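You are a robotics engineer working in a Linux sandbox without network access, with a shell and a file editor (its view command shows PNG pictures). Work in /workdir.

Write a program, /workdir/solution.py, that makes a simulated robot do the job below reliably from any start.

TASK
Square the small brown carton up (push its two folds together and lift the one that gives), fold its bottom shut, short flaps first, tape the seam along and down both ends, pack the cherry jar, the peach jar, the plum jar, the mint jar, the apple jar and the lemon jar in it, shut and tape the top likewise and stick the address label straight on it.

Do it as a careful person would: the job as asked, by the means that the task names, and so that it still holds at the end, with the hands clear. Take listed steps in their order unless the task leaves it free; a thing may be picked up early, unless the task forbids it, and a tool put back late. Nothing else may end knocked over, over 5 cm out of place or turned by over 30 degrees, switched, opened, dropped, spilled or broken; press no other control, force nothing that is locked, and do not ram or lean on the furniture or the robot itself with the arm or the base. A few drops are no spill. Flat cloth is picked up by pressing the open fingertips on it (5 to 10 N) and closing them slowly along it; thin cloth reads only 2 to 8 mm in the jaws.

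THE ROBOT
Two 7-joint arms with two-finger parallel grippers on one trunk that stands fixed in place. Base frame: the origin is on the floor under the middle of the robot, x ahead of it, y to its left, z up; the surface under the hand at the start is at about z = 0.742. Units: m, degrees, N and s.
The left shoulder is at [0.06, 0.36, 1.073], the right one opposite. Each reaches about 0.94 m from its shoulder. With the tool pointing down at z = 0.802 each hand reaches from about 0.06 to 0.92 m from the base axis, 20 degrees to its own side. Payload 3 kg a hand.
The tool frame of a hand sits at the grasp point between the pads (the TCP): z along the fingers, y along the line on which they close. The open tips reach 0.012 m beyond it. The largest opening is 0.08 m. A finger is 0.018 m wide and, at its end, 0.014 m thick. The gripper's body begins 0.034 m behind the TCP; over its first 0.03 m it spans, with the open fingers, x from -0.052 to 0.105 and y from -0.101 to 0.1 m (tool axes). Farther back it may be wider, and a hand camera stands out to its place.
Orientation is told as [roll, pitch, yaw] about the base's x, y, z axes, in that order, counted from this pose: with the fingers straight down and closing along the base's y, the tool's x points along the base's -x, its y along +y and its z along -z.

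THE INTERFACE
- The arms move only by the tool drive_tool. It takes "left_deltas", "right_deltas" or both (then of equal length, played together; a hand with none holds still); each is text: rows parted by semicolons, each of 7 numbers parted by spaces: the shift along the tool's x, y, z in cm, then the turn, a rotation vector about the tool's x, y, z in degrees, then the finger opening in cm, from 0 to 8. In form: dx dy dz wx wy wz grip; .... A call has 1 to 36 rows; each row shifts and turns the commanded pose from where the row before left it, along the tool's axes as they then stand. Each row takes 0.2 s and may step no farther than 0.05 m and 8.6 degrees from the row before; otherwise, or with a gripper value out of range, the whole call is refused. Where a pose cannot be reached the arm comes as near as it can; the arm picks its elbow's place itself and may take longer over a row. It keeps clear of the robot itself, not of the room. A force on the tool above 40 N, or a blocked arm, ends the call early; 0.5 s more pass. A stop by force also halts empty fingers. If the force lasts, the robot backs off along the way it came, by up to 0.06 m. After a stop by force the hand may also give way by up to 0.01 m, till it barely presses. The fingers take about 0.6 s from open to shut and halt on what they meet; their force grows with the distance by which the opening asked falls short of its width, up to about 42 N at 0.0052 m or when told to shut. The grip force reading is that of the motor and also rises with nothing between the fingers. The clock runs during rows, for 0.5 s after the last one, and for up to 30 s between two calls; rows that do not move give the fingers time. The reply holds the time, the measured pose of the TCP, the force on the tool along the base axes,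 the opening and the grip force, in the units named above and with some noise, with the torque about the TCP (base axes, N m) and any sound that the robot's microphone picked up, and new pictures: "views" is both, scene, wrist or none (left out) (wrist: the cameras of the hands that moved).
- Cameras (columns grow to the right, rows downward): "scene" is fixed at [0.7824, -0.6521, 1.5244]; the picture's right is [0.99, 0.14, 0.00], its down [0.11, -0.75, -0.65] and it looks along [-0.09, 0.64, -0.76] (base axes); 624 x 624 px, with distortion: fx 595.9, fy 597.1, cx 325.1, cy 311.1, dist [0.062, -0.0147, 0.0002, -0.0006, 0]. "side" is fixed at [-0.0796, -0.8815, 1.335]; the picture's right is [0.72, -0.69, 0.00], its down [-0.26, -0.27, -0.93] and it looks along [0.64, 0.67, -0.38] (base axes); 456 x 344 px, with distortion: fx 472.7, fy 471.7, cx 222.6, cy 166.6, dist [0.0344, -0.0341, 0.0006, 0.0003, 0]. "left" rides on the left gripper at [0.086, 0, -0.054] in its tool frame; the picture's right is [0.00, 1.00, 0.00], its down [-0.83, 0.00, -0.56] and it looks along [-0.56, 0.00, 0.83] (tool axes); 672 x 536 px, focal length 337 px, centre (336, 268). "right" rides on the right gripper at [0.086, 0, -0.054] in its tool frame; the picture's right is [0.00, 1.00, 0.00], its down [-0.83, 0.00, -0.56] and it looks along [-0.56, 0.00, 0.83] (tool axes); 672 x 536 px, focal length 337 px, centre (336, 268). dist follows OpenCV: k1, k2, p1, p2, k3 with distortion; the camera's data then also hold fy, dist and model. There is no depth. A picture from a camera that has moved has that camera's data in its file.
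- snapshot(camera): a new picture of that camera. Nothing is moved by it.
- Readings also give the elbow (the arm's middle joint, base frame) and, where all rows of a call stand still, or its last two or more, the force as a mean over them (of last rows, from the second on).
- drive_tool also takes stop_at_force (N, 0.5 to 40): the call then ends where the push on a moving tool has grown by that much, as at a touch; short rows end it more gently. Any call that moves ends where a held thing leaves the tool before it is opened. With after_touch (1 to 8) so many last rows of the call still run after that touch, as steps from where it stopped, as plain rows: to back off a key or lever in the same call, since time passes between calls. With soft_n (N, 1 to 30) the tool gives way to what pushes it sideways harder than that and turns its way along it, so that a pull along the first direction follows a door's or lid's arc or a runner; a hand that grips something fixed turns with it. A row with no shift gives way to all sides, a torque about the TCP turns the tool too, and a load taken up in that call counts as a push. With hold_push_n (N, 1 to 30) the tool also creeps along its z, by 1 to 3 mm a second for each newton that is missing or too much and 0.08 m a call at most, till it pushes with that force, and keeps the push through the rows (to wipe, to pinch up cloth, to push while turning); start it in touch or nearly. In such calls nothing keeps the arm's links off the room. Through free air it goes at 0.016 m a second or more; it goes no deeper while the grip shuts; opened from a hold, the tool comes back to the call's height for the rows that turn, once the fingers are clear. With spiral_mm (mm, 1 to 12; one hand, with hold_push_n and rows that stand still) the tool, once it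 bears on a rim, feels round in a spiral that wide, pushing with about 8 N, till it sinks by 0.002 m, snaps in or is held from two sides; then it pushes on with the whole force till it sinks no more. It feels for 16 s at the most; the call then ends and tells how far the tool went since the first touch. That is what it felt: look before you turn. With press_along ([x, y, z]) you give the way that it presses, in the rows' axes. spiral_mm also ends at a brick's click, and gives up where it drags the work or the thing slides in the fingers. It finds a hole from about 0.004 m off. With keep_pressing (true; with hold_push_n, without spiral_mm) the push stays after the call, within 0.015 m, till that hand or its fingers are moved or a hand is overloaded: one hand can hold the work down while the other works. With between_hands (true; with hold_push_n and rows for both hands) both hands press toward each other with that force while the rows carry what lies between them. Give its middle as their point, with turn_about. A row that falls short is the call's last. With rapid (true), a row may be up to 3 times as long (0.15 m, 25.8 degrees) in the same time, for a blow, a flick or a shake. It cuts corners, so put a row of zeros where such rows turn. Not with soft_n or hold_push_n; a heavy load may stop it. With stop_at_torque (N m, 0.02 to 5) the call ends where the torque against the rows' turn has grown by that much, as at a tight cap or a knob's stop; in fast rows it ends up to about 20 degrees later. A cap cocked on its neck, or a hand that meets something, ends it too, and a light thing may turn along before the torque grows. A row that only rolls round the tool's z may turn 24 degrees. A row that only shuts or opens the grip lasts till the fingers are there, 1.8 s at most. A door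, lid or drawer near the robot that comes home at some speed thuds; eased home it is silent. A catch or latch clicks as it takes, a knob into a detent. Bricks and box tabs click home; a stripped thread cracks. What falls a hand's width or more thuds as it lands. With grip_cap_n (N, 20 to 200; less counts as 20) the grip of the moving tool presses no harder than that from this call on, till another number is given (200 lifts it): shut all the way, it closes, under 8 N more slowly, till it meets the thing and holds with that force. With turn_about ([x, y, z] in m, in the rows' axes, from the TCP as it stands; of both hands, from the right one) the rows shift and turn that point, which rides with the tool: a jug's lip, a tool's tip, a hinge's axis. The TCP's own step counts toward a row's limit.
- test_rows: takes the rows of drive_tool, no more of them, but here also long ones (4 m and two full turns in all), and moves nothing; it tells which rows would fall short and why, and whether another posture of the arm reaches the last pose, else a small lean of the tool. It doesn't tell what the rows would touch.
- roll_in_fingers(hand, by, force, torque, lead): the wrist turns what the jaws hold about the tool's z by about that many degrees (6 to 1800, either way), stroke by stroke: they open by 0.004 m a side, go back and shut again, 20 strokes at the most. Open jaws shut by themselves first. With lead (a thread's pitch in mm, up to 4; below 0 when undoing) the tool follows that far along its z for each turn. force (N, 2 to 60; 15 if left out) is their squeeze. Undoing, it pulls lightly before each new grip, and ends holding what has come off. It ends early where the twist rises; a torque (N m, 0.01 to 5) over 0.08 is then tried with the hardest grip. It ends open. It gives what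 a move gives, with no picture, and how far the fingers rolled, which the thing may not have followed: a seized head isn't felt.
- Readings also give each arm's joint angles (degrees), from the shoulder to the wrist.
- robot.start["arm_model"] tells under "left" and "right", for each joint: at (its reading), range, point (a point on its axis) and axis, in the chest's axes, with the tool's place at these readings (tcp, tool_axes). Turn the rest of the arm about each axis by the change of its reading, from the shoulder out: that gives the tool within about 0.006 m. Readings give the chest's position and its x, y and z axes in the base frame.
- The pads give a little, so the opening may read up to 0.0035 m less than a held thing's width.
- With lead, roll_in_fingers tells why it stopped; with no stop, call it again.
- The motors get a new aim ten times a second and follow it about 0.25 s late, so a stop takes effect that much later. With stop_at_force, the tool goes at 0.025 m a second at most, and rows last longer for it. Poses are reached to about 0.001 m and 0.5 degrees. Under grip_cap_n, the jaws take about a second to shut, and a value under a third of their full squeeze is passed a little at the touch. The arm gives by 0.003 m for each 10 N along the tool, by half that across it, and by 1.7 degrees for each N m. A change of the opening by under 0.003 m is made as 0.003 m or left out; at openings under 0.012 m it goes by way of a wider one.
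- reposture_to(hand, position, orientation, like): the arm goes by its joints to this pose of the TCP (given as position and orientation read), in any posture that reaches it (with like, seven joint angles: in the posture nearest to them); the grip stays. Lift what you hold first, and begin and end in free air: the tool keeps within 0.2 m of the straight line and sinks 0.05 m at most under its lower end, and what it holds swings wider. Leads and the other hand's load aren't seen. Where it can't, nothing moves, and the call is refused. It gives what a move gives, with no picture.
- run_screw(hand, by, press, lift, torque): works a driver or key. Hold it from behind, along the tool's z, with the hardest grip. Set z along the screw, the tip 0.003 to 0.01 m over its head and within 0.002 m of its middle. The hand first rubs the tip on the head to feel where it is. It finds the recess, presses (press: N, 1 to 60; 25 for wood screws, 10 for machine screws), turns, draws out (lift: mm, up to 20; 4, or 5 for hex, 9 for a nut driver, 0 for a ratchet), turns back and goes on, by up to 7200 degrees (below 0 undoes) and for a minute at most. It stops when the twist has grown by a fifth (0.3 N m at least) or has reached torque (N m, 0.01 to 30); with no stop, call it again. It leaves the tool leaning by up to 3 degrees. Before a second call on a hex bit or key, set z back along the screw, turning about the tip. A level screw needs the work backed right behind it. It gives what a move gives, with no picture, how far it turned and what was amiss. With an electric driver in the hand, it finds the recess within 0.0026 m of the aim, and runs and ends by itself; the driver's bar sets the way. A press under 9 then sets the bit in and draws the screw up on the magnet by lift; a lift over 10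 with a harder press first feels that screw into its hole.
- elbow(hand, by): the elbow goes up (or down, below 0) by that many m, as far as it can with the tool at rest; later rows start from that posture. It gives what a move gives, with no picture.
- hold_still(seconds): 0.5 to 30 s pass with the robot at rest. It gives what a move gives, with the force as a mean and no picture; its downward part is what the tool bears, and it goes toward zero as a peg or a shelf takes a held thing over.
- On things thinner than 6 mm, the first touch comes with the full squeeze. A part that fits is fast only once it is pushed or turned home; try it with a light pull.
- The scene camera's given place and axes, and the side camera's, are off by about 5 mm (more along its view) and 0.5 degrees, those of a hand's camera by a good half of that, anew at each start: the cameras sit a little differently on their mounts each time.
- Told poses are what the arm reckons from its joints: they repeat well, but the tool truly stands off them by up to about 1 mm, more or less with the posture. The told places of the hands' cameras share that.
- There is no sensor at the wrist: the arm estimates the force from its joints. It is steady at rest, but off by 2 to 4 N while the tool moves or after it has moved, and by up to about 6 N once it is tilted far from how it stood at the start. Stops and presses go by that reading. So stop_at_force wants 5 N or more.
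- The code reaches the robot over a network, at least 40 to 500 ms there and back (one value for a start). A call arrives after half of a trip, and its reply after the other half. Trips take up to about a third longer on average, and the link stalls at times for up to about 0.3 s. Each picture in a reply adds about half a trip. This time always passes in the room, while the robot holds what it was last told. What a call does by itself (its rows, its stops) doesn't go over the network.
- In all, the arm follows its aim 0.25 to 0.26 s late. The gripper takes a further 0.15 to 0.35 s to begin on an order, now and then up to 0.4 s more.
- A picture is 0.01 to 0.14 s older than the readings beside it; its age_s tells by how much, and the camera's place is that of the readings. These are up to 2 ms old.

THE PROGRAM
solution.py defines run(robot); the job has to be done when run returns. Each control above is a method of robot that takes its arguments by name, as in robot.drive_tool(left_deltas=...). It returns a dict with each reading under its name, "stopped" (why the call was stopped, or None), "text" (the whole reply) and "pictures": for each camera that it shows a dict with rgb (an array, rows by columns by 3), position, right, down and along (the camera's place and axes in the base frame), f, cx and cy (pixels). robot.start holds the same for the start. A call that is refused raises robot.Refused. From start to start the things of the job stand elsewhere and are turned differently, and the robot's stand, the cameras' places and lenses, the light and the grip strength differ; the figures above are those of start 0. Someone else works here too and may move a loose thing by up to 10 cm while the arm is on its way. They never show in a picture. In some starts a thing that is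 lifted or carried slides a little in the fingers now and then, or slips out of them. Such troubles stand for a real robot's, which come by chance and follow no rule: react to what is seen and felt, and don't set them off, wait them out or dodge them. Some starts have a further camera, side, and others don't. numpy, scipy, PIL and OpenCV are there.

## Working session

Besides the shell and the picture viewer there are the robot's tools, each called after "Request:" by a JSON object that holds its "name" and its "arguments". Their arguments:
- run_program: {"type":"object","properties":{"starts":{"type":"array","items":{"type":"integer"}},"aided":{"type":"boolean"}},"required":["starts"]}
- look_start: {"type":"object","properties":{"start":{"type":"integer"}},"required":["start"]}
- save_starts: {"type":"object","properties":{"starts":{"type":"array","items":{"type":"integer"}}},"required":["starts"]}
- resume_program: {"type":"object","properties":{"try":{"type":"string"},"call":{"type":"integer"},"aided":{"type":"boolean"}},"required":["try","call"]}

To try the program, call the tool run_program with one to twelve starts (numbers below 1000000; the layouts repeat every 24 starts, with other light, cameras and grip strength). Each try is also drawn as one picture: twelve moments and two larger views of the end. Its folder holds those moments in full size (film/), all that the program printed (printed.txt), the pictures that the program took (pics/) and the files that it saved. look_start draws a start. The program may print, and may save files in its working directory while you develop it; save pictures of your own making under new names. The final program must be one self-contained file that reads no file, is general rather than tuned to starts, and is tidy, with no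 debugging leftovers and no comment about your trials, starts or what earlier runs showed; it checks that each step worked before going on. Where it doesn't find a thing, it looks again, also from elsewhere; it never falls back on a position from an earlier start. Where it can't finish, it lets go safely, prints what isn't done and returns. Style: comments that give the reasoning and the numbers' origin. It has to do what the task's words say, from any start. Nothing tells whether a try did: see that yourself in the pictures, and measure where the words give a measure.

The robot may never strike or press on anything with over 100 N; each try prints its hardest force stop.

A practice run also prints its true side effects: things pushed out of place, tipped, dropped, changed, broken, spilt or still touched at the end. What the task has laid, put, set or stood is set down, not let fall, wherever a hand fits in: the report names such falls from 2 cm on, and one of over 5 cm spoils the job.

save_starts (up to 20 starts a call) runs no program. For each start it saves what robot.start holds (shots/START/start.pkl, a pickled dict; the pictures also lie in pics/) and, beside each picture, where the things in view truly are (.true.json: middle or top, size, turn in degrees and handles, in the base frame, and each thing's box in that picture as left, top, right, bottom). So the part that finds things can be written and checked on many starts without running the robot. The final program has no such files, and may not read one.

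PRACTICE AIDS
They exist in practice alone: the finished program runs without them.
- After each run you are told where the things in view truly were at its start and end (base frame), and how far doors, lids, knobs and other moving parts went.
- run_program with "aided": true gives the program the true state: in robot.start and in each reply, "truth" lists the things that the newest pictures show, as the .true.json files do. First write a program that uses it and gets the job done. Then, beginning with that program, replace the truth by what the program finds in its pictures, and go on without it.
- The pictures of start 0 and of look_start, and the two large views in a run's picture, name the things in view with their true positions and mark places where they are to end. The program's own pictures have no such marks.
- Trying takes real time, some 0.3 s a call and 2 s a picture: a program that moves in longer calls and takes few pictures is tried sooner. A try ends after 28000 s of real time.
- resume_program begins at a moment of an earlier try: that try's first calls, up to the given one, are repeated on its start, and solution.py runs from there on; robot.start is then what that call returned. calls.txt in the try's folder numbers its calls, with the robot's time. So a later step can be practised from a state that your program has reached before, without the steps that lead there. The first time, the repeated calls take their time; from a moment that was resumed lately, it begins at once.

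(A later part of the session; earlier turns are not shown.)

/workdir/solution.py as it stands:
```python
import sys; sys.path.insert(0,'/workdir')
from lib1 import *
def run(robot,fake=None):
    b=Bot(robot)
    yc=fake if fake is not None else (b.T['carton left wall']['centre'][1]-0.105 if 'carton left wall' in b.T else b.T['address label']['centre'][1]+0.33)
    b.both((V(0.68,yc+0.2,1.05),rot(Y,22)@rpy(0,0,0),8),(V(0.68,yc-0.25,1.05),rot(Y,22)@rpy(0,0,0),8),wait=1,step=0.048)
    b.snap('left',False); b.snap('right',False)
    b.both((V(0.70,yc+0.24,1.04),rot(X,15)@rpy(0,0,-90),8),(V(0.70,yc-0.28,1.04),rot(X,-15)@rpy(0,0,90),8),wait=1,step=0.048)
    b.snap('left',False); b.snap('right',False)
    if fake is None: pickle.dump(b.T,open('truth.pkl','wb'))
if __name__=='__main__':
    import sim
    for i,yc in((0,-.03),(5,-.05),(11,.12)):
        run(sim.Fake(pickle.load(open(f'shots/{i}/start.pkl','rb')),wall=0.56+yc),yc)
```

```bash
cd /workdir; sed -n 341,663p src/f_job.py
```

```text
        arms, box = self.arms, self.box
        self.flank()
        arms.both(lambda hand: [splay_pose(box, hand, 12) + 0.06 * Z, splay_pose(box, hand, 12)], step=0.025)
        arms.both(lambda hand: [splay_pose(box, hand, angle) for angle in range(0, -151, -10)], wait=8)
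        arms.both(lambda hand: [splay_pose(box, hand, angle) for angle in range(-135, -59, 15)]
                  + [splay_pose(box, hand, -60) + 0.08 * Z])
        self.spread = self.look_at_box((-85, -85))
        if max(self.spread) > -60:
            raise Trouble("a long flap does not stay out of the way")

    def fold_shut(self, deepest):
        """Short flaps first, then the long ones. The right hand is left holding both of these down."""
        arms, box = self.arms, self.box
        # The short flaps are overbent, both at once so that the carton stays put; they then rest at about 60 degrees.
        start = {hand: crease_pose(box, self.skew, hand, -24) for hand in HANDS}
        arms.repose("right", start["right"] + 0.1 * Z, (0, 0, 35, 135, 15, 30, -6))
        arms.repose("left", start["left"] + 0.1 * Z, (-5, 30, 30, 90, -5, 50, -130))
        arms.both(lambda hand: [start[hand] + 0.05 * Z, start[hand]], step=0.025)
        arms.both(lambda hand: [crease_pose(box, self.skew, hand, angle) for angle in np.linspace(0, deepest, 12)], wait=12)
        arms.both(lambda hand: [crease_pose(box, self.skew, hand, angle) for angle in np.arange(deepest, 29, -15)]
                  + [crease_pose(box, self.skew, hand, 30) + 0.1 * Z])
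        self.spread = self.look_at_box(self.spread)
        box = self.box

        # The right fingers hold both short flaps down on the wall's edge, which also anchors the carton.
        hold = rim_pose(box, -0.074, 10)
        arms.together({"left": [Pose(box.at(-0.02, 0.2, 0.15), box.down(-90, -30), 8)], "right": [hold + 0.1 * Z]})
        arms.go("right", hold + 0.05 * Z, hold - 0.007 * Z, step=0.015, wait=2)
        for hand, rest, press in zip(HANDS, self.spread, (0.006, 0.003)):
            if hand == "right":
                arms.go(hand, hold + 0.05 * Z - 0.02 * box.left)
            beside = fold_pose(box, hand, rest) + 0.025 * SIDE[hand] * box.left
            arms.go(hand, beside + 0.06 * Z, beside)
            arms.go(hand, *[fold_pose(box, hand, angle) for angle in np.linspace(rest, 90, 19)],
                    fold_pose(box, hand, 90) - press * Z, wait=2)
        # The right hand turns about its near finger till the far one lies on the left flap, and frees the left hand.
        pressing, pivot = arms.aim["right"], box.at(-0.012, 0.05 - HALF_W, CARD / 2)
        twisted = pressing.turned(turn(Z, 33), pivot)
        arms.go("right", *[pressing.turned(turn(Z, angle) @ turn(box.left, -3), pivot) for angle in (0, 8, 16, 24, 33)],
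                twisted, twisted - 0.005 * Z, wait=2)
        shut = fold_pose(box, "left", 90)
        arms.go("left", shut + 0.01 * box.left + 0.015 * Z, shut + 0.12 * box.left + 0.08 * Z)
        if min(self.look_at_box((90, 90), ["left"])) < 75:
            raise Trouble("the long flaps are not shut")

    # ------------------------------------------------------------ taping

    def take_gun(self):
        """Returns the pose in which it was gripped."""
        arms, room = self.arms, self.room
        for shift in (0, -0.04, 0.02, -0.02):
            gun, views = room.gun, []
            for a, n, yaw in ((0.04, -0.05, -90), (GUN_GRIP, 0, -180)):
                arms.repose("left", Pose(gun.at(a + shift, n, 0.21), gun.down(yaw), 8))
                views += arms.look("left")
            gun, _, share = locate(views, gun_outline, redness, GUN_Z, gun.pose, 0.12, 21, [0.012], [0.003])
            if share < 0.4:
                continue
            moved, room.gun = norm(gun.origin - room.gun.origin) > 0.02, gun
            if moved:
                continue
            pose = Pose(gun.at(GUN_GRIP, 0), gun.down(-180), 5)
            arms.go("left", pose + 0.05 * Z, step=0.03)
            arms.go("left", pose, step=0.015, wait=1)
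            arms.set_grip("left", 0, grip_cap_n=200)
            if abs(arms.opening("left") - 0.022) < 0.004:
                arms.shift("left", 0.02 * Z, step=0.01)
                arms.shift("left", 0.13 * Z, step=0.03)
                return pose
            arms.go("left", pose, pose + 0.2 * Z, step=0.025)
        raise Trouble("the tape gun cannot be picked up")

    def feel(self, pose_at, start, way):
        """Moves the roller on in steps of 2 mm till it lags, and returns where it touched."""
        arms = self.arms
        direction = (pose_at(start + way).place - pose_at(start).place)
        arms.go("left", pose_at(start), step=0.012, wait=2)
        free = arms.lag("left", ROLLER)
        for step in np.arange(0.002, 0.026, 0.002):
            arms.go("left", pose_at(start + way * step), wait=2)
            behind = (free - arms.lag("left", ROLLER)) @ direction
            if behind > 0.002:
                return start + way * (step - behind)
        raise Trouble("the roller does not meet the carton")

    def tape(self):
        """One strip: up the near wall, along the seam and down the far wall, where the blade cuts it."""
        arms, box = self.arms, self.box
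        home = self.take_gun()
        tail, touch = -0.053, HALF_L + CARD / 2 + ROLLER_R

        def roll(*path, **options):
            arms.sounds = ""
            arms.go("left", *[gun_pose(box, *point) for point in path], **options)
            return arms.sounds

        over = vec(0.62, box.origin[1] + 0.25, 1.1)
        arms.go("left", Pose(over, turn(Y, 35) @ home.axes, 0), gun_pose(box, -0.128, 0.06, 90, 0.08))
        roll((-touch - 0.02, 0.03, 90), (-touch - 0.02, tail, 90))
        near = self.feel(lambda a: gun_pose(box, a, tail, 90), -touch - 0.012, 1)
        # The tape takes from 2.5 N on, which is 3.5 mm; from 7 mm on the gun pries the fingers open.
        roll((near + 0.005, tail, 90), step=0.002, wait=2)
        if "rip" not in roll((near + 0.005, -0.011, 90), step=0.008, wait=1):
            raise Trouble("the tape does not take")
        # Under load the roller locks on the edge, so it is eased round it.
        roll((near + 0.003, 0.001, 92), (near + 0.005, 0.009, 94), (near + 0.011, 0.015, 96), (near + 0.02, 0.017, 100),
             step=0.008)
        top = self.feel(lambda h: gun_pose(box, near + 0.021, h, 100), 0.018, -1) - 0.003
        roll((near + 0.044, top, 100), step=0.008, wait=1)
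        # The tape now holds the flaps. The right hand moves off the seam and pins the carton by its wall.
        hold = rim_pose(box, -0.068, 38)
        arms.go("right", arms.aim["right"] + 0.02 * Z, hold + 0.025 * Z, hold - 0.005 * Z, step=0.02, wait=2)
        # The gun tips back on the way: below 135 degrees its blade would meet the far wall first.
        far = near + 2 * touch
        if "rip" not in roll((0, top, 104), (0.046, top, 115), (far - 0.029, top, 138), step=0.012, swing=5):
            raise Trouble("the tape does not run")
        roll((far - 0.016, top - 0.001, 138), (far - 0.004, top, 138), (far + 0.004, 0.004, 138), step=0.005)
        far = self.feel(lambda a: gun_pose(box, a, -0.014, 138), far + 0.005, -1) - 0.004
        roll((far, -0.014, 138), (far, tail, 138), step=0.007, wait=2)
        for pitch, back in ((134, 0), (130, 0.001), (126, 0.003), (122, 0.005), (118, 0.006), (114, 0.007)):
            if "snap" in roll((far + back, tail, pitch), swing=2, wait=2):
                break
        else:
            raise Trouble("the tape is not cut")
        roll((far + 0.014, tail, pitch), (far + 0.016, 0.04, 115), step=0.02)
        roll((0.05, 0.08, 90, 0.1))

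        home = home.opened(0)
        arms.go("left", Pose(over, turn(Y, 30) @ home.axes, 0), home + 0.1 * Z)
        arms.go("left", home + 0.02 * Z, step=0.02)
        arms.go("left", home, step=0.006, wait=2)
        arms.set_grip("left", 5)
        arms.shift("left", 0.2 * Z)
        arms.go("right", hold + 0.1 * Z)
        self.flank()
        if min(self.look_at_box((90, 90))) < 80:
            raise Trouble("the tape does not hold the flaps")

    # ------------------------------------------------------------ turning over

    def turn_over(self):
        """Both hands lay the carton on its far end; then the left one lifts it upright by a flap."""
        arms, box, work = self.arms, self.box, self.work
        # The hands clamp it near the end that comes up, so that they stay high over the table.
        start, heading = box.at(-0.068, 0, -0.024), 10
        lying = vec(work.origin[0] + 0.07, work.origin[1], TABLE + HALF_L + CARD / 2 + 0.068)
        rim = FLAP + WALL_H - 0.023  # from the clamp to the open flaps' edges

        def clamp(*stages, **options):
            arms.both(lambda hand: [clamp_pose(hand, *stage) for stage in stages], **options)

        for hand, like in (("left", (15, 25, 0, 125, 120, 70, -160)), ("right", (-10, 45, 20, 90, 65, 85, -130))):
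            arms.repose(hand, clamp_pose(hand, start + 0.15 * Z, box.heading, 0, -0.04), like)
        clamp((start, box.heading, 0, -0.025), (start, box.heading, 0, -0.008), step=0.025)
        clamp((start, box.heading, 0, 0.005), step=0.003, wait=2)  # about 9 N
        arc = []
        for roll in np.linspace(0, 90, 13):
            place = start + (lying - start) * roll / 90
            place[2] = TABLE + 0.02 + (lying[2] - TABLE) * sin(roll) + rim * cos(roll)
            arc.append((place, box.heading + (heading - box.heading) * roll / 90, roll, 0.005))
        clamp(*arc, step=0.02)
        clamp((lying, heading, 90, 0.005), step=0.005, wait=2)
        clamp((lying, heading, 90, -0.006), step=0.004)
        clamp((lying + 0.02 * Z, heading, 90, -0.03), (lying + 0.12 * Z, heading, 90, -0.05))
        self.withdraw("right")

        def carrying(place, yaw, roll, grip=0):
            return Pose(place, turn(Z, yaw) @ down(180, 0, roll - 90), grip)

        ahead = turn(Z, heading)
        pinch = carrying(lying + ahead @ vec(0.022 - rim, HALF_W, -0.058), heading, 0, 4)
        arms.repose("left", Pose((0.48, work.origin[1] + 0.18, 1.08), down(-90), 4))
        arms.repose("left", pinch + ahead @ vec(-0.08, 0.02, 0.12), (50, 32, 0, 135, -120, 85, -14))
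        arms.go("left", pinch - 0.05 * ahead[:, 0], pinch, step=0.02, wait=1)
        self.pinch_flap("left")
        stand, arc = work.at(0.01, HALF_W, FLAP - 0.022), []
        for roll in np.linspace(0, 90, 13):
            place = pinch.place + (stand - pinch.place) * roll / 90
            place[2] = TABLE + 0.025 + (pinch.place[2] - TABLE) * cos(roll) + (stand[2] - TABLE) * sin(roll)
            arc.append(carrying(place, heading + (work.heading - heading) * roll / 90, roll))
        arms.go("left", *arc, step=0.02)
        arms.go("left", carrying(stand, work.heading, 90), step=0.006, wait=2)
        arms.set_grip("left", 3)
        arms.shift("left", 0.1 * Z)
        self.box = work

    # ------------------------------------------------------------ packing

    def pack(self):
        for name, slot in zip(JAR_TINTS, SLOTS):
            hand = self.hand_for(name)
            if abs(self.arms.aim[other(hand)].place[1] - self.box.origin[1]) < 0.2:
                self.withdraw(other(hand))
            self.pack_jar(hand, name, *slot)
        self.flank()
        self.spread = self.look_at_box(self.spread)

    def pack_jar(self, hand, name, a, n, yaw, lean, push):
        arms, side = self.arms, SIDE[hand]
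        self.take_jar(hand, name, [PACK_GRIP], [lean])
        del self.room.jars[name]
        box = self.box
        yaw += box.heading

        def at(a, n, h, grip=0):
            return upright_grip(box.at(a, n, h), yaw, lean, grip)

        # The jar comes in from the side, between the short flaps. At the ends the floor is two cards thick.
        low = TABLE + (2 * CARD if a else CARD) + JAR_H + PACK_GRIP - UPRIGHT
        arms.go(hand, arms.aim[hand].raised_to(TRANSIT), step=0.03)
        self.swing_to(hand, box.at(0.9 * a, 0.17 * side, 0.11), yaw, lean)
        arms.go(hand, at(0.9 * a, n, 0.11), at(a, n, 0.06), wait=1)
        arms.go(hand, at(a, n, low + 0.006), step=0.012, wait=1)
        arms.go(hand, at(a, n, low), step=0.003, wait=2)
        if not self.holds_jar(hand):
            raise Trouble(f"the {name} jar slipped out")
        arms.set_grip(hand, 5.4)
        arms.shift(hand, 0.025 * Z, step=0.012)
        if push:
            arms.go(hand, at(a, n - 0.045 * push, low + 0.025), at(a, n - 0.045 * push, low), step=0.012, wait=1)
            arms.go(hand, at(a, 0.0115 * push, low), step=0.005, wait=2)
            arms.go(hand, at(a, 0.005 * push, low), at(a, 0.005 * push, low + 0.03), step=0.015)
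        arms.go(hand, at(0.8 * a, 0, 0.11, JAR_OPEN))

    # ------------------------------------------------------------ the label

    def take_label(self):
        arms, room = self.arms, self.room
        for shift in (0, -0.04, 0.02, -0.02):
            label = room.label
            arms.repose("right", Pose(label.at(shift - 0.07, 0, 0.17), label.down(), 8))
            label, _, share = locate(arms.look("right"), label_outline, whiteness, LABEL_Z, label.pose, 0.12, 21)
            if share < 0.6:
                continue
            room.label = label
            # Its near end sticks out of the feeder. It is pinched a little above its plane, so as not to lever it.
            pinch = label_pose(label.at(LABEL_BITE - LABEL_L / 2, 0, 0.004), label.heading, 3)
            arms.repose("right", pinch - 0.06 * label.along + 0.12 * Z, (-70, 70, 63, 122, -150, 36, 0))
            arms.go("right", pinch - 0.04 * label.along, pinch, step=0.02, wait=1)
            arms.set_grip("right", 1.4)
            arms.set_grip("right", 0, grip_cap_n=25)
            arms.shift("right", 0.02 * Z, step=0.005)
            arms.shift("right", 0.04 * Z + 0.01 * label.along, step=0.008)
            arms.shift("right", 0.07 * Z + 0.01 * label.along, step=0.015)
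            return
        raise Trouble("the label is not to be seen")

    def stick_label(self):
        """On the right top flap, beside the seam, as the leaflet shows."""
        arms, box = self.arms, self.box
        self.withdraw("left")
        self.take_label()
        n, free = -0.034, LABEL_L - LABEL_BITE

        def laying(h, back=0.0, grip=0):
            """The label hangs at 46 degrees. Its far end lands first, and the hand sinks round that end."""
            chord = free - np.interp(h, [0.018, 0.05], [0.0025, 0.0005])
            a = LABEL_L / 2 - np.sqrt(chord ** 2 - min(h, 0.07) ** 2)
            return label_pose(box.at(a - back, n, CARD / 2 + h), box.heading, grip)

        arms.go("right", laying(0.13), laying(0.09), step=0.03, wait=2)
        arms.go("right", *map(laying, (0.07, 0.06, 0.05, 0.04, 0.03, 0.024, 0.019)), step=0.006, wait=1)
        # The glue holds on to the lower finger, which is therefore drawn out slowly, along the label.
        arms.set_grip("right", 1.2)
        arms.go("right", laying(0.019, 0.035, 1.2), step=0.004, wait=1)
        arms.go("right", label_pose(box.at(-0.12, n, 0.14), box.heading, 1.2))

        # Leaning, the shut fingers slide over it on their smooth backs and rub it down with about 6 N.
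        def rubbing(a, across, h):
            return touching(box.at(a, n + across, CARD / 2 + h), Z, box.down(90, 25), 0)

        arms.repose("right", rubbing(0, 0, 0.15))
        for across in (0, 0.026, -0.026):
            arms.go("right", rubbing(0.02, across, 0.015), step=0.025)
            arms.go("right", rubbing(0.02, across, -0.002), step=0.005)
            arms.go("right", rubbing(-0.045, across, -0.002), rubbing(0.045, across, -0.002), rubbing(0.045, across, 0.015),
                    step=0.01)
        arms.go("right", Pose(box.at(0, -0.1, 0.14), box.down(90), 8), wait=1)
        label, _, share = locate(arms.look("right"), label_outline, whiteness, UPRIGHT + CARD / 2,
                                 (*box.at(0, n)[:2], box.heading), 0.04, 21)
        self.withdraw("right")
        if share < 0.5 or abs(label.heading - box.heading) > 5:
            raise Trouble("the label does not lie straight")

    # ------------------------------------------------------------ all of it

    def steps(self):
        return [("find the things", self.survey),
                ("square the carton up", self.square_up),
                ("stand it bottom up", self.stand_bottom_up),
                ("spread the long bottom flaps", self.splay),
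                ("fold the bottom shut", lambda: self.fold_shut(112)),
                ("tape the bottom", self.tape),
                ("turn the carton over", self.turn_over),
                ("spread the long top flaps", self.splay),
                ("pack the jars", self.pack),
                ("fold the top shut", lambda: self.fold_shut(106)),  # the jars stop the short flaps sooner
                ("tape the top", self.tape),
                ("stick the label on", self.stick_label)]

    def let_go(self):
        pass


LABEL_BITE = 0.015
STAND_POSTURE = (20, 10, 10, 130, 0, 20, -60)


def other(hand):
    return HANDS[hand == "left"]


def run(robot):
    job = Job(robot)
    steps = job.steps()
    for index, (name, step) in enumerate(steps):
        try:
            step()
        except (Trouble, robot.Refused) as trouble:
            job.let_go()
            print(f"Stopped: {trouble}. Not done: {'; '.join(name for name, _ in steps[index:])}.")
            return
    print("The carton is packed, taped and labelled.")
```

```bash
cd /workdir; cat fake.py
```

```text
"""offline kinematic run of the whole job on a surveyed layout. fake.py [-v] layouts..."""
import sys,os,glob,pickle,numpy as np
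import sim
G={'__name__':'sol'}
exec(compile(''.join(open(f).read() for f in sorted(glob.glob('/workdir/src/*.py'))),'sol','exec'),G)
globals().update({k:v for k,v in G.items() if k[0]!='_'})
def unpack(o):
    if isinstance(o,tuple) and o and isinstance(o[0],str): return {"F":Frame,"P":Pose}[o[0]](*o[1:])
    if isinstance(o,dict): return {k:unpack(v) for k,v in o.items()}
    return o
def stack():
    f=sys._getframe(); out=[]
    while f:
        if isinstance(f.f_locals.get('self'),Job) and f.f_code.co_name[0]!='<': out.append(f)
        f=f.f_back
    return out
class F2(sim.Fake):
    Refused=KeyError
    def measure(s,m):
        st=stack(); names=[f.f_code.co_name for f in st]; s.extra=sim.GUN if any('home' in f.f_locals for f in st) and s.g['left']<0.01 else None
        super().measure(m); room=s.job.room
        but=[f.f_locals['name'] for f in st if 'name' in f.f_locals]
        for h in s.A:
            L,p,R,_=sim.links(s.A[h],s.q[h]); H=np.vstack(hand_parts(s.g[h]*100)[2 if 'take_gun' in names or 'tape' in names or 'take_label' in names else 0:])@R.T+p
            low=L[L[:,2]-L[:,3]<1.0]
            e=min([room.clearance(H,but)]+[room.clearance(l[None,:3],but)-l[3] for l in low])
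            m[h[0]+'env']=min(m.get(h[0]+'env',9),e)
    def say(s,m,tag):
        f=stack()[0]; lim=dict(arms=.008,wall=.01,lim=.005,q4=.035,q6=.002,z=.008,env=.003)
        bad=['%s %d'%(k,v*1000) for k,v in m.items() if (k in lim and v<lim[k]) or (k not in lim and k[0] in tag[:2] and v<lim[k[1:]])]
        if bad or 'FAIL' in tag or s.verbose:
            print('  %s:%d'%(f.f_code.co_name,f.f_lineno),tag,*(bad if not s.verbose else ['%s %d'%(k,v*1000) for k,v in m.items() if k in('arms','wall','lenv','renv')]+['!']*bool(bad)+bad),*[h[0]+str(np.round(s.q[h]).astype(int).tolist()).replace(' ','') for h in s.A if h[0] in tag[:2]])
def go(i,verbose=False,steps=range(1,12)):
    ck=unpack(pickle.load(open(f'/workdir/v/lay{i}.pkl','rb')))
    r=F2(wall=ck['room']['wall'],q={'left':[5,8,0,112,0,50,-85],'right':[15,8,0,112,0,50,-75]}); r.verbose=verbose
    job=r.job=Job(r); job.__dict__.update(ck['job']); job.room.__dict__.update(ck['room']); job.choose_work_place()
    A=job.arms
    A.look=lambda *h,**k:[]; job.holds_jar=lambda h:True
    job.room.notice_jars=lambda *a,**k:list(job.room.jars)
    def fl(views,angle,spread): job.angle=angle; return True
    job.find_lying=fl; job.find_box=lambda v,f,*a,**k:list(f)
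    G['locate']=lambda views,shape,feat,z,near,*a,**k:(Frame(*near,z),[],1.0)
    def opening(h):
        n=stack()[0].f_code.co_name if stack() else ''
        return {'pinch_flap':0.0034,'take_gun':0.022}.get(n,r.g[h])
    A.opening=opening
    note=A.note
    def note2(*a,**k): note(*a,**k); A.sounds='rip snap'
    A.note=note2
    def feel(pose_at,start,way):
        c=-0.12 if start<-0.1 else 0.12 if start>0.1 else 0.013
        A.go('left',pose_at(start),pose_at(c)); return c
    job.feel=feel
    lag=A.lag; A.lag=lambda h,*a:np.array([0,0,0.0025])
    print('LAYOUT',i,'work',job.work.pose.round(3),'flat',job.flat.pose.round(3),'wall %.3f'%job.room.wall,'gun',job.room.gun.pose.round(3),'label',job.room.label.pose.round(3))
    tj=job.take_jar
    def tj2(h,n,*a):
        o=tj(h,n,*a)
        if abs(o[0])>5: print('   grip',n,o,'yaw %.0f'%yaw_of(h,A.aim[h]),'free %.4f'%job.room.room_for((A.aim[h]-0.02*Z).opened(6.4),[n]))
        return o
    job.take_jar=tj2
    j0=dict(job.room.jars)
    for k,(name,step) in enumerate(job.steps()):
        if k==0 or k>max(steps): continue
        r.verbose=verbose and k in steps
        try: step()
        except Trouble as e: print('  TROUBLE',name,e); break
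        if k==1: print('   parked',*['%s %.2f,%.2f>%.2f,%.2f'%(n[:2],*j0[n][:2],*p[:2]) for n,p in job.room.jars.items() if norm(p-j0[n])>0.001])
    return job
if __name__=='__main__':
    a=sys.argv[1:]; v='-v' in a; st=range(1,12)
    for x in a:
        if x.startswith('s'): st=eval('['+x[1:]+']')
    for i in a:
        if i.isdigit(): go(int(i),v,st)
```

```bash
cd /workdir; ./mk 3; cat lg; wc -l solution.py
```

```text
#!/bin/bash
# show log of newest run
d=$(ls -d /workdir/runs/* | tail -1); echo $d; cut -c1-${W:-190} $d/log.txt | ${@:-cat}
1520 solution.py
```

Request:
{"name": "run_program", "arguments": {"starts": [0,1,7], "aided": true}}

```text
start 0: the program ran to its end; ended at 93 s after 87 calls; force stops 0; side effects: none; picture: runs/052_start0/film.png
truly, at the start (base frame, m): small brown carton middle [0.71, 0.045, 0.744], turned -90.0 degrees; cherry jar middle [0.645, 0.215, 0.77], turned -105.0 degrees; small brown carton inside top [0.67, 0.045, 0.82], turned -90.0 degrees; peach jar middle [0.736, 0.18, 0.77], turned -87.0 degrees; plum jar middle [0.809, 0.215, 0.77], turned -91.0 degrees; mint jar middle [0.636, -0.4, 0.77], turned -87.0 degrees; apple jar middle [0.667, -0.257, 0.77], turned -166.0 degrees; lemon jar middle [0.897, -0.303, 0.77], turned -11.0 degrees; address label middle [0.76, -0.395, 0.817], turned -90.0 degrees; small brown carton left bottom flap middle [0.63, 0.075, 0.75], turned to 0.0 degrees (shut 90.0, open 0.0); small brown carton front bottom flap middle [0.626, 0.045, 0.744], turned to 0.0 degrees (shut 90.0, open 0.0); small brown carton right bottom flap middle [0.63, -0.135, 0.746], turned to -0.0 degrees (shut 90.0, open 0.0); small brown carton back bottom flap middle [0.626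, -0.105, 0.753], turned to 0.0 degrees (shut 90.0, open 0.0); small brown carton left wall middle [0.71, 0.075, 0.75], turned to 2.0 degrees (shut 90.0, open 0.0); label feeder middle [0.786, -0.395, 0.779], turned -90.0 degrees; small brown carton right wall middle [0.71, -0.135, 0.746], turned to 2.0 degrees (shut 90.0, open 0.0)
truly, at the end (base frame, m): small brown carton middle [0.71, 0.045, 0.744], turned -90.0 degrees; cherry jar middle [0.591, 0.262, 0.77], turned -102.0 degrees; small brown carton inside top [0.67, 0.045, 0.82], turned -90.0 degrees; peach jar middle [0.736, 0.18, 0.77], turned -87.0 degrees; plum jar middle [0.809, 0.215, 0.77], turned -91.0 degrees; mint jar middle [0.636, -0.4, 0.77], turned -87.0 degrees; apple jar middle [0.59, -0.248, 0.77], turned -157.0 degrees; lemon jar middle [0.897, -0.303, 0.77], turned -11.0 degrees; address label middle [0.76, -0.395, 0.817], turned -90.0 degrees; small brown carton left wall middle [0.71, 0.075, 0.75], turned to 2.0 degrees (shut 90.0, open 0.0); small brown carton left top flap middle [0.79, 0.075, 0.75], turned to 0.0 degrees (shut 90.0, open 0.0); small brown carton left bottom flap middle [0.63, 0.075, 0.75], turned to 0.0 degrees (shut 90.0, open 0.0); small brown carton front top flap middle [0.794, 0.045, 0.744], turned to 0.0 degrees (shut 90.0, open 0.0); red tape gun middle [0.759, 0.349, 0.771], turned 10.0 degrees; small brown carton front bottom flap middle [0.626, 0.045, 0.744], turned to 0.0 degrees (shut 90.0, open 0.0); carton leaflet middle [0.974, -0.03, 0.875], turned -90.0 degrees
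truly, parts that move: small brown carton left bottom flap turns from 90 (shut) to 0 (open) degrees: 0 at the start, 0 to 0 on the way, 0 at the end; small brown carton front bottom flap turns from 90 (shut) to 0 (open) degrees: 0 at the start, 0 to 0 on the way, 0 at the end; small brown carton right bottom flap turns from 90 (shut) to 0 (open) degrees: -0 at the start, -0 to -0 on the way, -0 at the end; small brown carton back bottom flap turns from 90 (shut) to 0 (open) degrees: 0 at the start, 0 to 0 on the way, 0 at the end; small brown carton left wall turns from 90 (shut) to 0 (open) degrees: 2 at the start, 2 to 2 on the way, 2 at the end; small brown carton right wall turns from 90 (shut) to 0 (open) degrees: 2 at the start, 2 to 2 on the way, 2 at the end; small brown carton left top flap turns from 90 (shut) to 0 (open) degrees: 0 at the start, 0 to 0 on the way, 0 at the end; small brown carton front top flap turns from 90 (shut) to 0 (open) degrees: 0 at the start, 0 to 0 on the way, 0 at the end

start 1: the program ran to its end; ended at 89 s after 60 calls; force stops 1, the hardest at 40 N; side effects: none; picture: runs/052_start1/film.png
truly, at the start (base frame, m): small brown carton middle [0.642, 0.169, 0.744], turned -77.0 degrees; cherry jar middle [0.625, 0.363, 0.77], turned -122.0 degrees; small brown carton inside top [0.603, 0.16, 0.82], turned -77.0 degrees; peach jar middle [0.72, 0.382, 0.77], turned -5.0 degrees; plum jar middle [0.796, 0.363, 0.77], turned 80.0 degrees; mint jar middle [0.663, -0.207, 0.77], turned -48.0 degrees; apple jar middle [0.765, -0.108, 0.77], turned 106.0 degrees; lemon jar middle [0.9, -0.147, 0.77], turned 32.0 degrees; address label middle [0.76, -0.245, 0.817], turned -90.0 degrees; small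 brown carton right bottom flap middle [0.606, -0.024, 0.746], turned to -0.0 degrees (shut 90.0, open 0.0); small brown carton back bottom flap middle [0.595, 0.004, 0.753], turned to 0.0 degrees (shut 90.0, open 0.0); small brown carton left bottom flap middle [0.557, 0.18, 0.75], turned to 0.0 degrees (shut 90.0, open 0.0); small brown carton right wall middle [0.683, -0.006, 0.746], turned to 2.0 degrees (shut 90.0, open 0.0); small brown carton back wall middle [0.676, 0.023, 0.753], turned to 178.0 degrees (shut 90.0, open 0.0); small brown carton front bottom flap middle [0.56, 0.15, 0.744], turned to 0.0 degrees (shut 90.0, open 0.0); small brown carton left wall middle [0.635, 0.199, 0.75], turned to 2.0 degrees (shut 90.0, open 0.0)
truly, at the end (base frame, m): small brown carton middle [0.642, 0.169, 0.744], turned -77.0 degrees; cherry jar middle [0.592, 0.474, 0.77], turned -111.0 degrees; small brown carton inside top [0.603, 0.16, 0.82], turned -77.0 degrees; peach jar middle [0.593, 0.545, 0.77], turned 34.0 degrees; plum jar middle [0.796, 0.363, 0.77], turned 80.0 degrees; mint jar middle [0.663, -0.207, 0.77], turned -48.0 degrees; apple jar middle [0.765, -0.108, 0.77], turned 106.0 degrees; lemon jar middle [0.593, -0.216, 0.77], turned 161.0 degrees; address label middle [0.76, -0.245, 0.817], turned -90.0 degrees; small brown carton back wall middle [0.676, 0.023, 0.753], turned to 178.0 degrees (shut 90.0, open 0.0); small brown carton right top flap middle [0.761, 0.012, 0.746], turned to -0.0 degrees (shut 90.0, open 0.0); small brown carton right bottom flap middle [0.606, -0.024, 0.746], turned to -0.0 degrees (shut 90.0, open 0.0); small brown carton left wall middle [0.635, 0.199, 0.75], turned to 2.0 degrees (shut 90.0, open 0.0); small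 brown carton back top flap middle [0.758, 0.043, 0.753], turned to 0.0 degrees (shut 90.0, open 0.0); small brown carton back bottom flap middle [0.595, 0.004, 0.753], turned to 0.0 degrees (shut 90.0, open 0.0); small brown carton left top flap middle [0.713, 0.217, 0.75], turned to 0.0 degrees (shut 90.0, open 0.0)
truly, parts that move: small brown carton right bottom flap turns from 90 (shut) to 0 (open) degrees: -0 at the start, -0 to -0 on the way, -0 at the end; small brown carton back bottom flap turns from 90 (shut) to 0 (open) degrees: 0 at the start, 0 to 0 on the way, 0 at the end; small brown carton left bottom flap turns from 90 (shut) to 0 (open) degrees: 0 at the start, 0 to 0 on the way, 0 at the end; small brown carton right wall turns from 90 (shut) to 0 (open) degrees: 2 at the start, 2 to 2 on the way, 2 at the end; small brown carton back wall turns from 90 (shut) to 0 (open) degrees: 178 at the start, 178 to 178 on the way, 178 at the end; small brown carton front bottom flap turns from 90 (shut) to 0 (open) degrees: 0 at the start, 0 to 0 on the way, 0 at the end; small brown carton left wall turns from 90 (shut) to 0 (open) degrees: 2 at the start, 2 to 2 on the way, 2 at the end; small brown carton left top flap turns from 90 (shut) to 0 (open) degrees: 0 at the start, 0 to 0 on the way, 0 at the end

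start 7: the program ran to its end; ended at 116 s after 77 calls; force stops 0; side effects: none; picture: runs/052_start7/film.png
truly, at the start (base frame, m): cherry jar middle [0.65, 0.376, 0.77], turned -99.0 degrees; small brown carton inside top [0.705, 0.195, 0.82], turned -99.0 degrees; peach jar middle [0.729, 0.355, 0.77], turned -123.0 degrees; plum jar middle [0.819, 0.377, 0.77], turned 93.0 degrees; mint jar middle [0.9, -0.191, 0.77], turned 174.0 degrees; apple jar middle [0.666, -0.093, 0.77], turned -64.0 degrees; lemon jar middle [0.687, -0.248, 0.77], turned 103.0 degrees; address label middle [0.767, -0.25, 0.817], turned -87.0 degrees; label feeder middle [0.793, -0.249, 0.779], turned -87.0 degrees; small brown carton left bottom flap middle [0.67, 0.231, 0.75], turned to 0.0 degrees (shut 90.0, open 0.0); small brown carton front bottom flap middle [0.661, 0.202, 0.744], turned to 0.0 degrees (shut 90.0, open 0.0); small brown carton right bottom flap middle [0.636, 0.024, 0.746], turned to -0.0 degrees (shut 90.0, open 0.0); small brown carton right wall middle [0.715, 0.011, 0.746], turned to 2.0 degrees (shut 90.0, open 0.0); small brown carton back bottom flap middle [0.637, 0.054, 0.753], turned to 0.0 degrees (shut 90.0, open 0.0); small brown carton left wall middle [0.749, 0.218, 0.75], turned to 2.0 degrees (shut 90.0, open 0.0); small brown carton back wall middle [0.72, 0.041, 0.753], turned to 178.0 degrees (shut 90.0, open 0.0)
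truly, at the end (base frame, m): small brown carton middle [0.744, 0.189, 0.744], turned -99.0 degrees; cherry jar middle [0.59, 0.234, 0.77], turned -114.0 degrees; small brown carton inside top [0.705, 0.195, 0.82], turned -99.0 degrees; peach jar middle [0.589, 0.305, 0.77], turned -166.0 degrees; plum jar middle [0.589, 0.376, 0.77], turned 85.0 degrees; mint jar middle [0.9, -0.192, 0.77], turned 172.0 degrees; apple jar middle [0.59, -0.225, 0.77], turned -52.0 degrees; lemon jar middle [0.687, -0.248, 0.77], turned 103.0 degrees; address label middle [0.767, -0.25, 0.817], turned -87.0 degrees; label feeder middle [0.793, -0.249, 0.779], turned -87.0 degrees; small brown carton back top flap middle [0.803, 0.027, 0.753], turned to 0.0 degrees (shut 90.0, open 0.0); small brown carton back wall middle [0.72, 0.041, 0.753], turned to 178.0 degrees (shut 90.0, open 0.0); carton leaflet middle [0.974, 0.12, 0.875], turned -90.0 degrees; small brown carton back bottom flap middle [0.637, 0.054, 0.753], turned to 0.0 degrees (shut 90.0, open 0.0); small brown carton left bottom flap middle [0.67, 0.231, 0.75], turned to 0.0 degrees (shut 90.0, open 0.0); small brown carton front bottom flap middle [0.661, 0.202, 0.744], turned to 0.0 degrees (shut 90.0, open 0.0)
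truly, parts that move: small brown carton left bottom flap turns from 90 (shut) to 0 (open) degrees: 0 at the start, 0 to 0 on the way, 0 at the end; small brown carton front bottom flap turns from 90 (shut) to 0 (open) degrees: 0 at the start, 0 to 0 on the way, 0 at the end; small brown carton right bottom flap turns from 90 (shut) to 0 (open) degrees: -0 at the start, -0 to -0 on the way, -0 at the end; small brown carton right wall turns from 90 (shut) to 0 (open) degrees: 2 at the start, 2 to 2 on the way, 2 at the end; small brown carton back bottom flap turns from 90 (shut) to 0 (open) degrees: 0 at the start, 0 to 0 on the way, 0 at the end; small brown carton left wall turns from 90 (shut) to 0 (open) degrees: 2 at the start, 2 to 2 on the way, 2 at the end; small brown carton back wall turns from 90 (shut) to 0 (open) degrees: 178 at the start, 178 to 178 on the way, 178 at the end; small brown carton right top flap turns from 90 (shut) to 0 (open) degrees: -0 at the start, -0 to -0 on the way, -0 at the end
```

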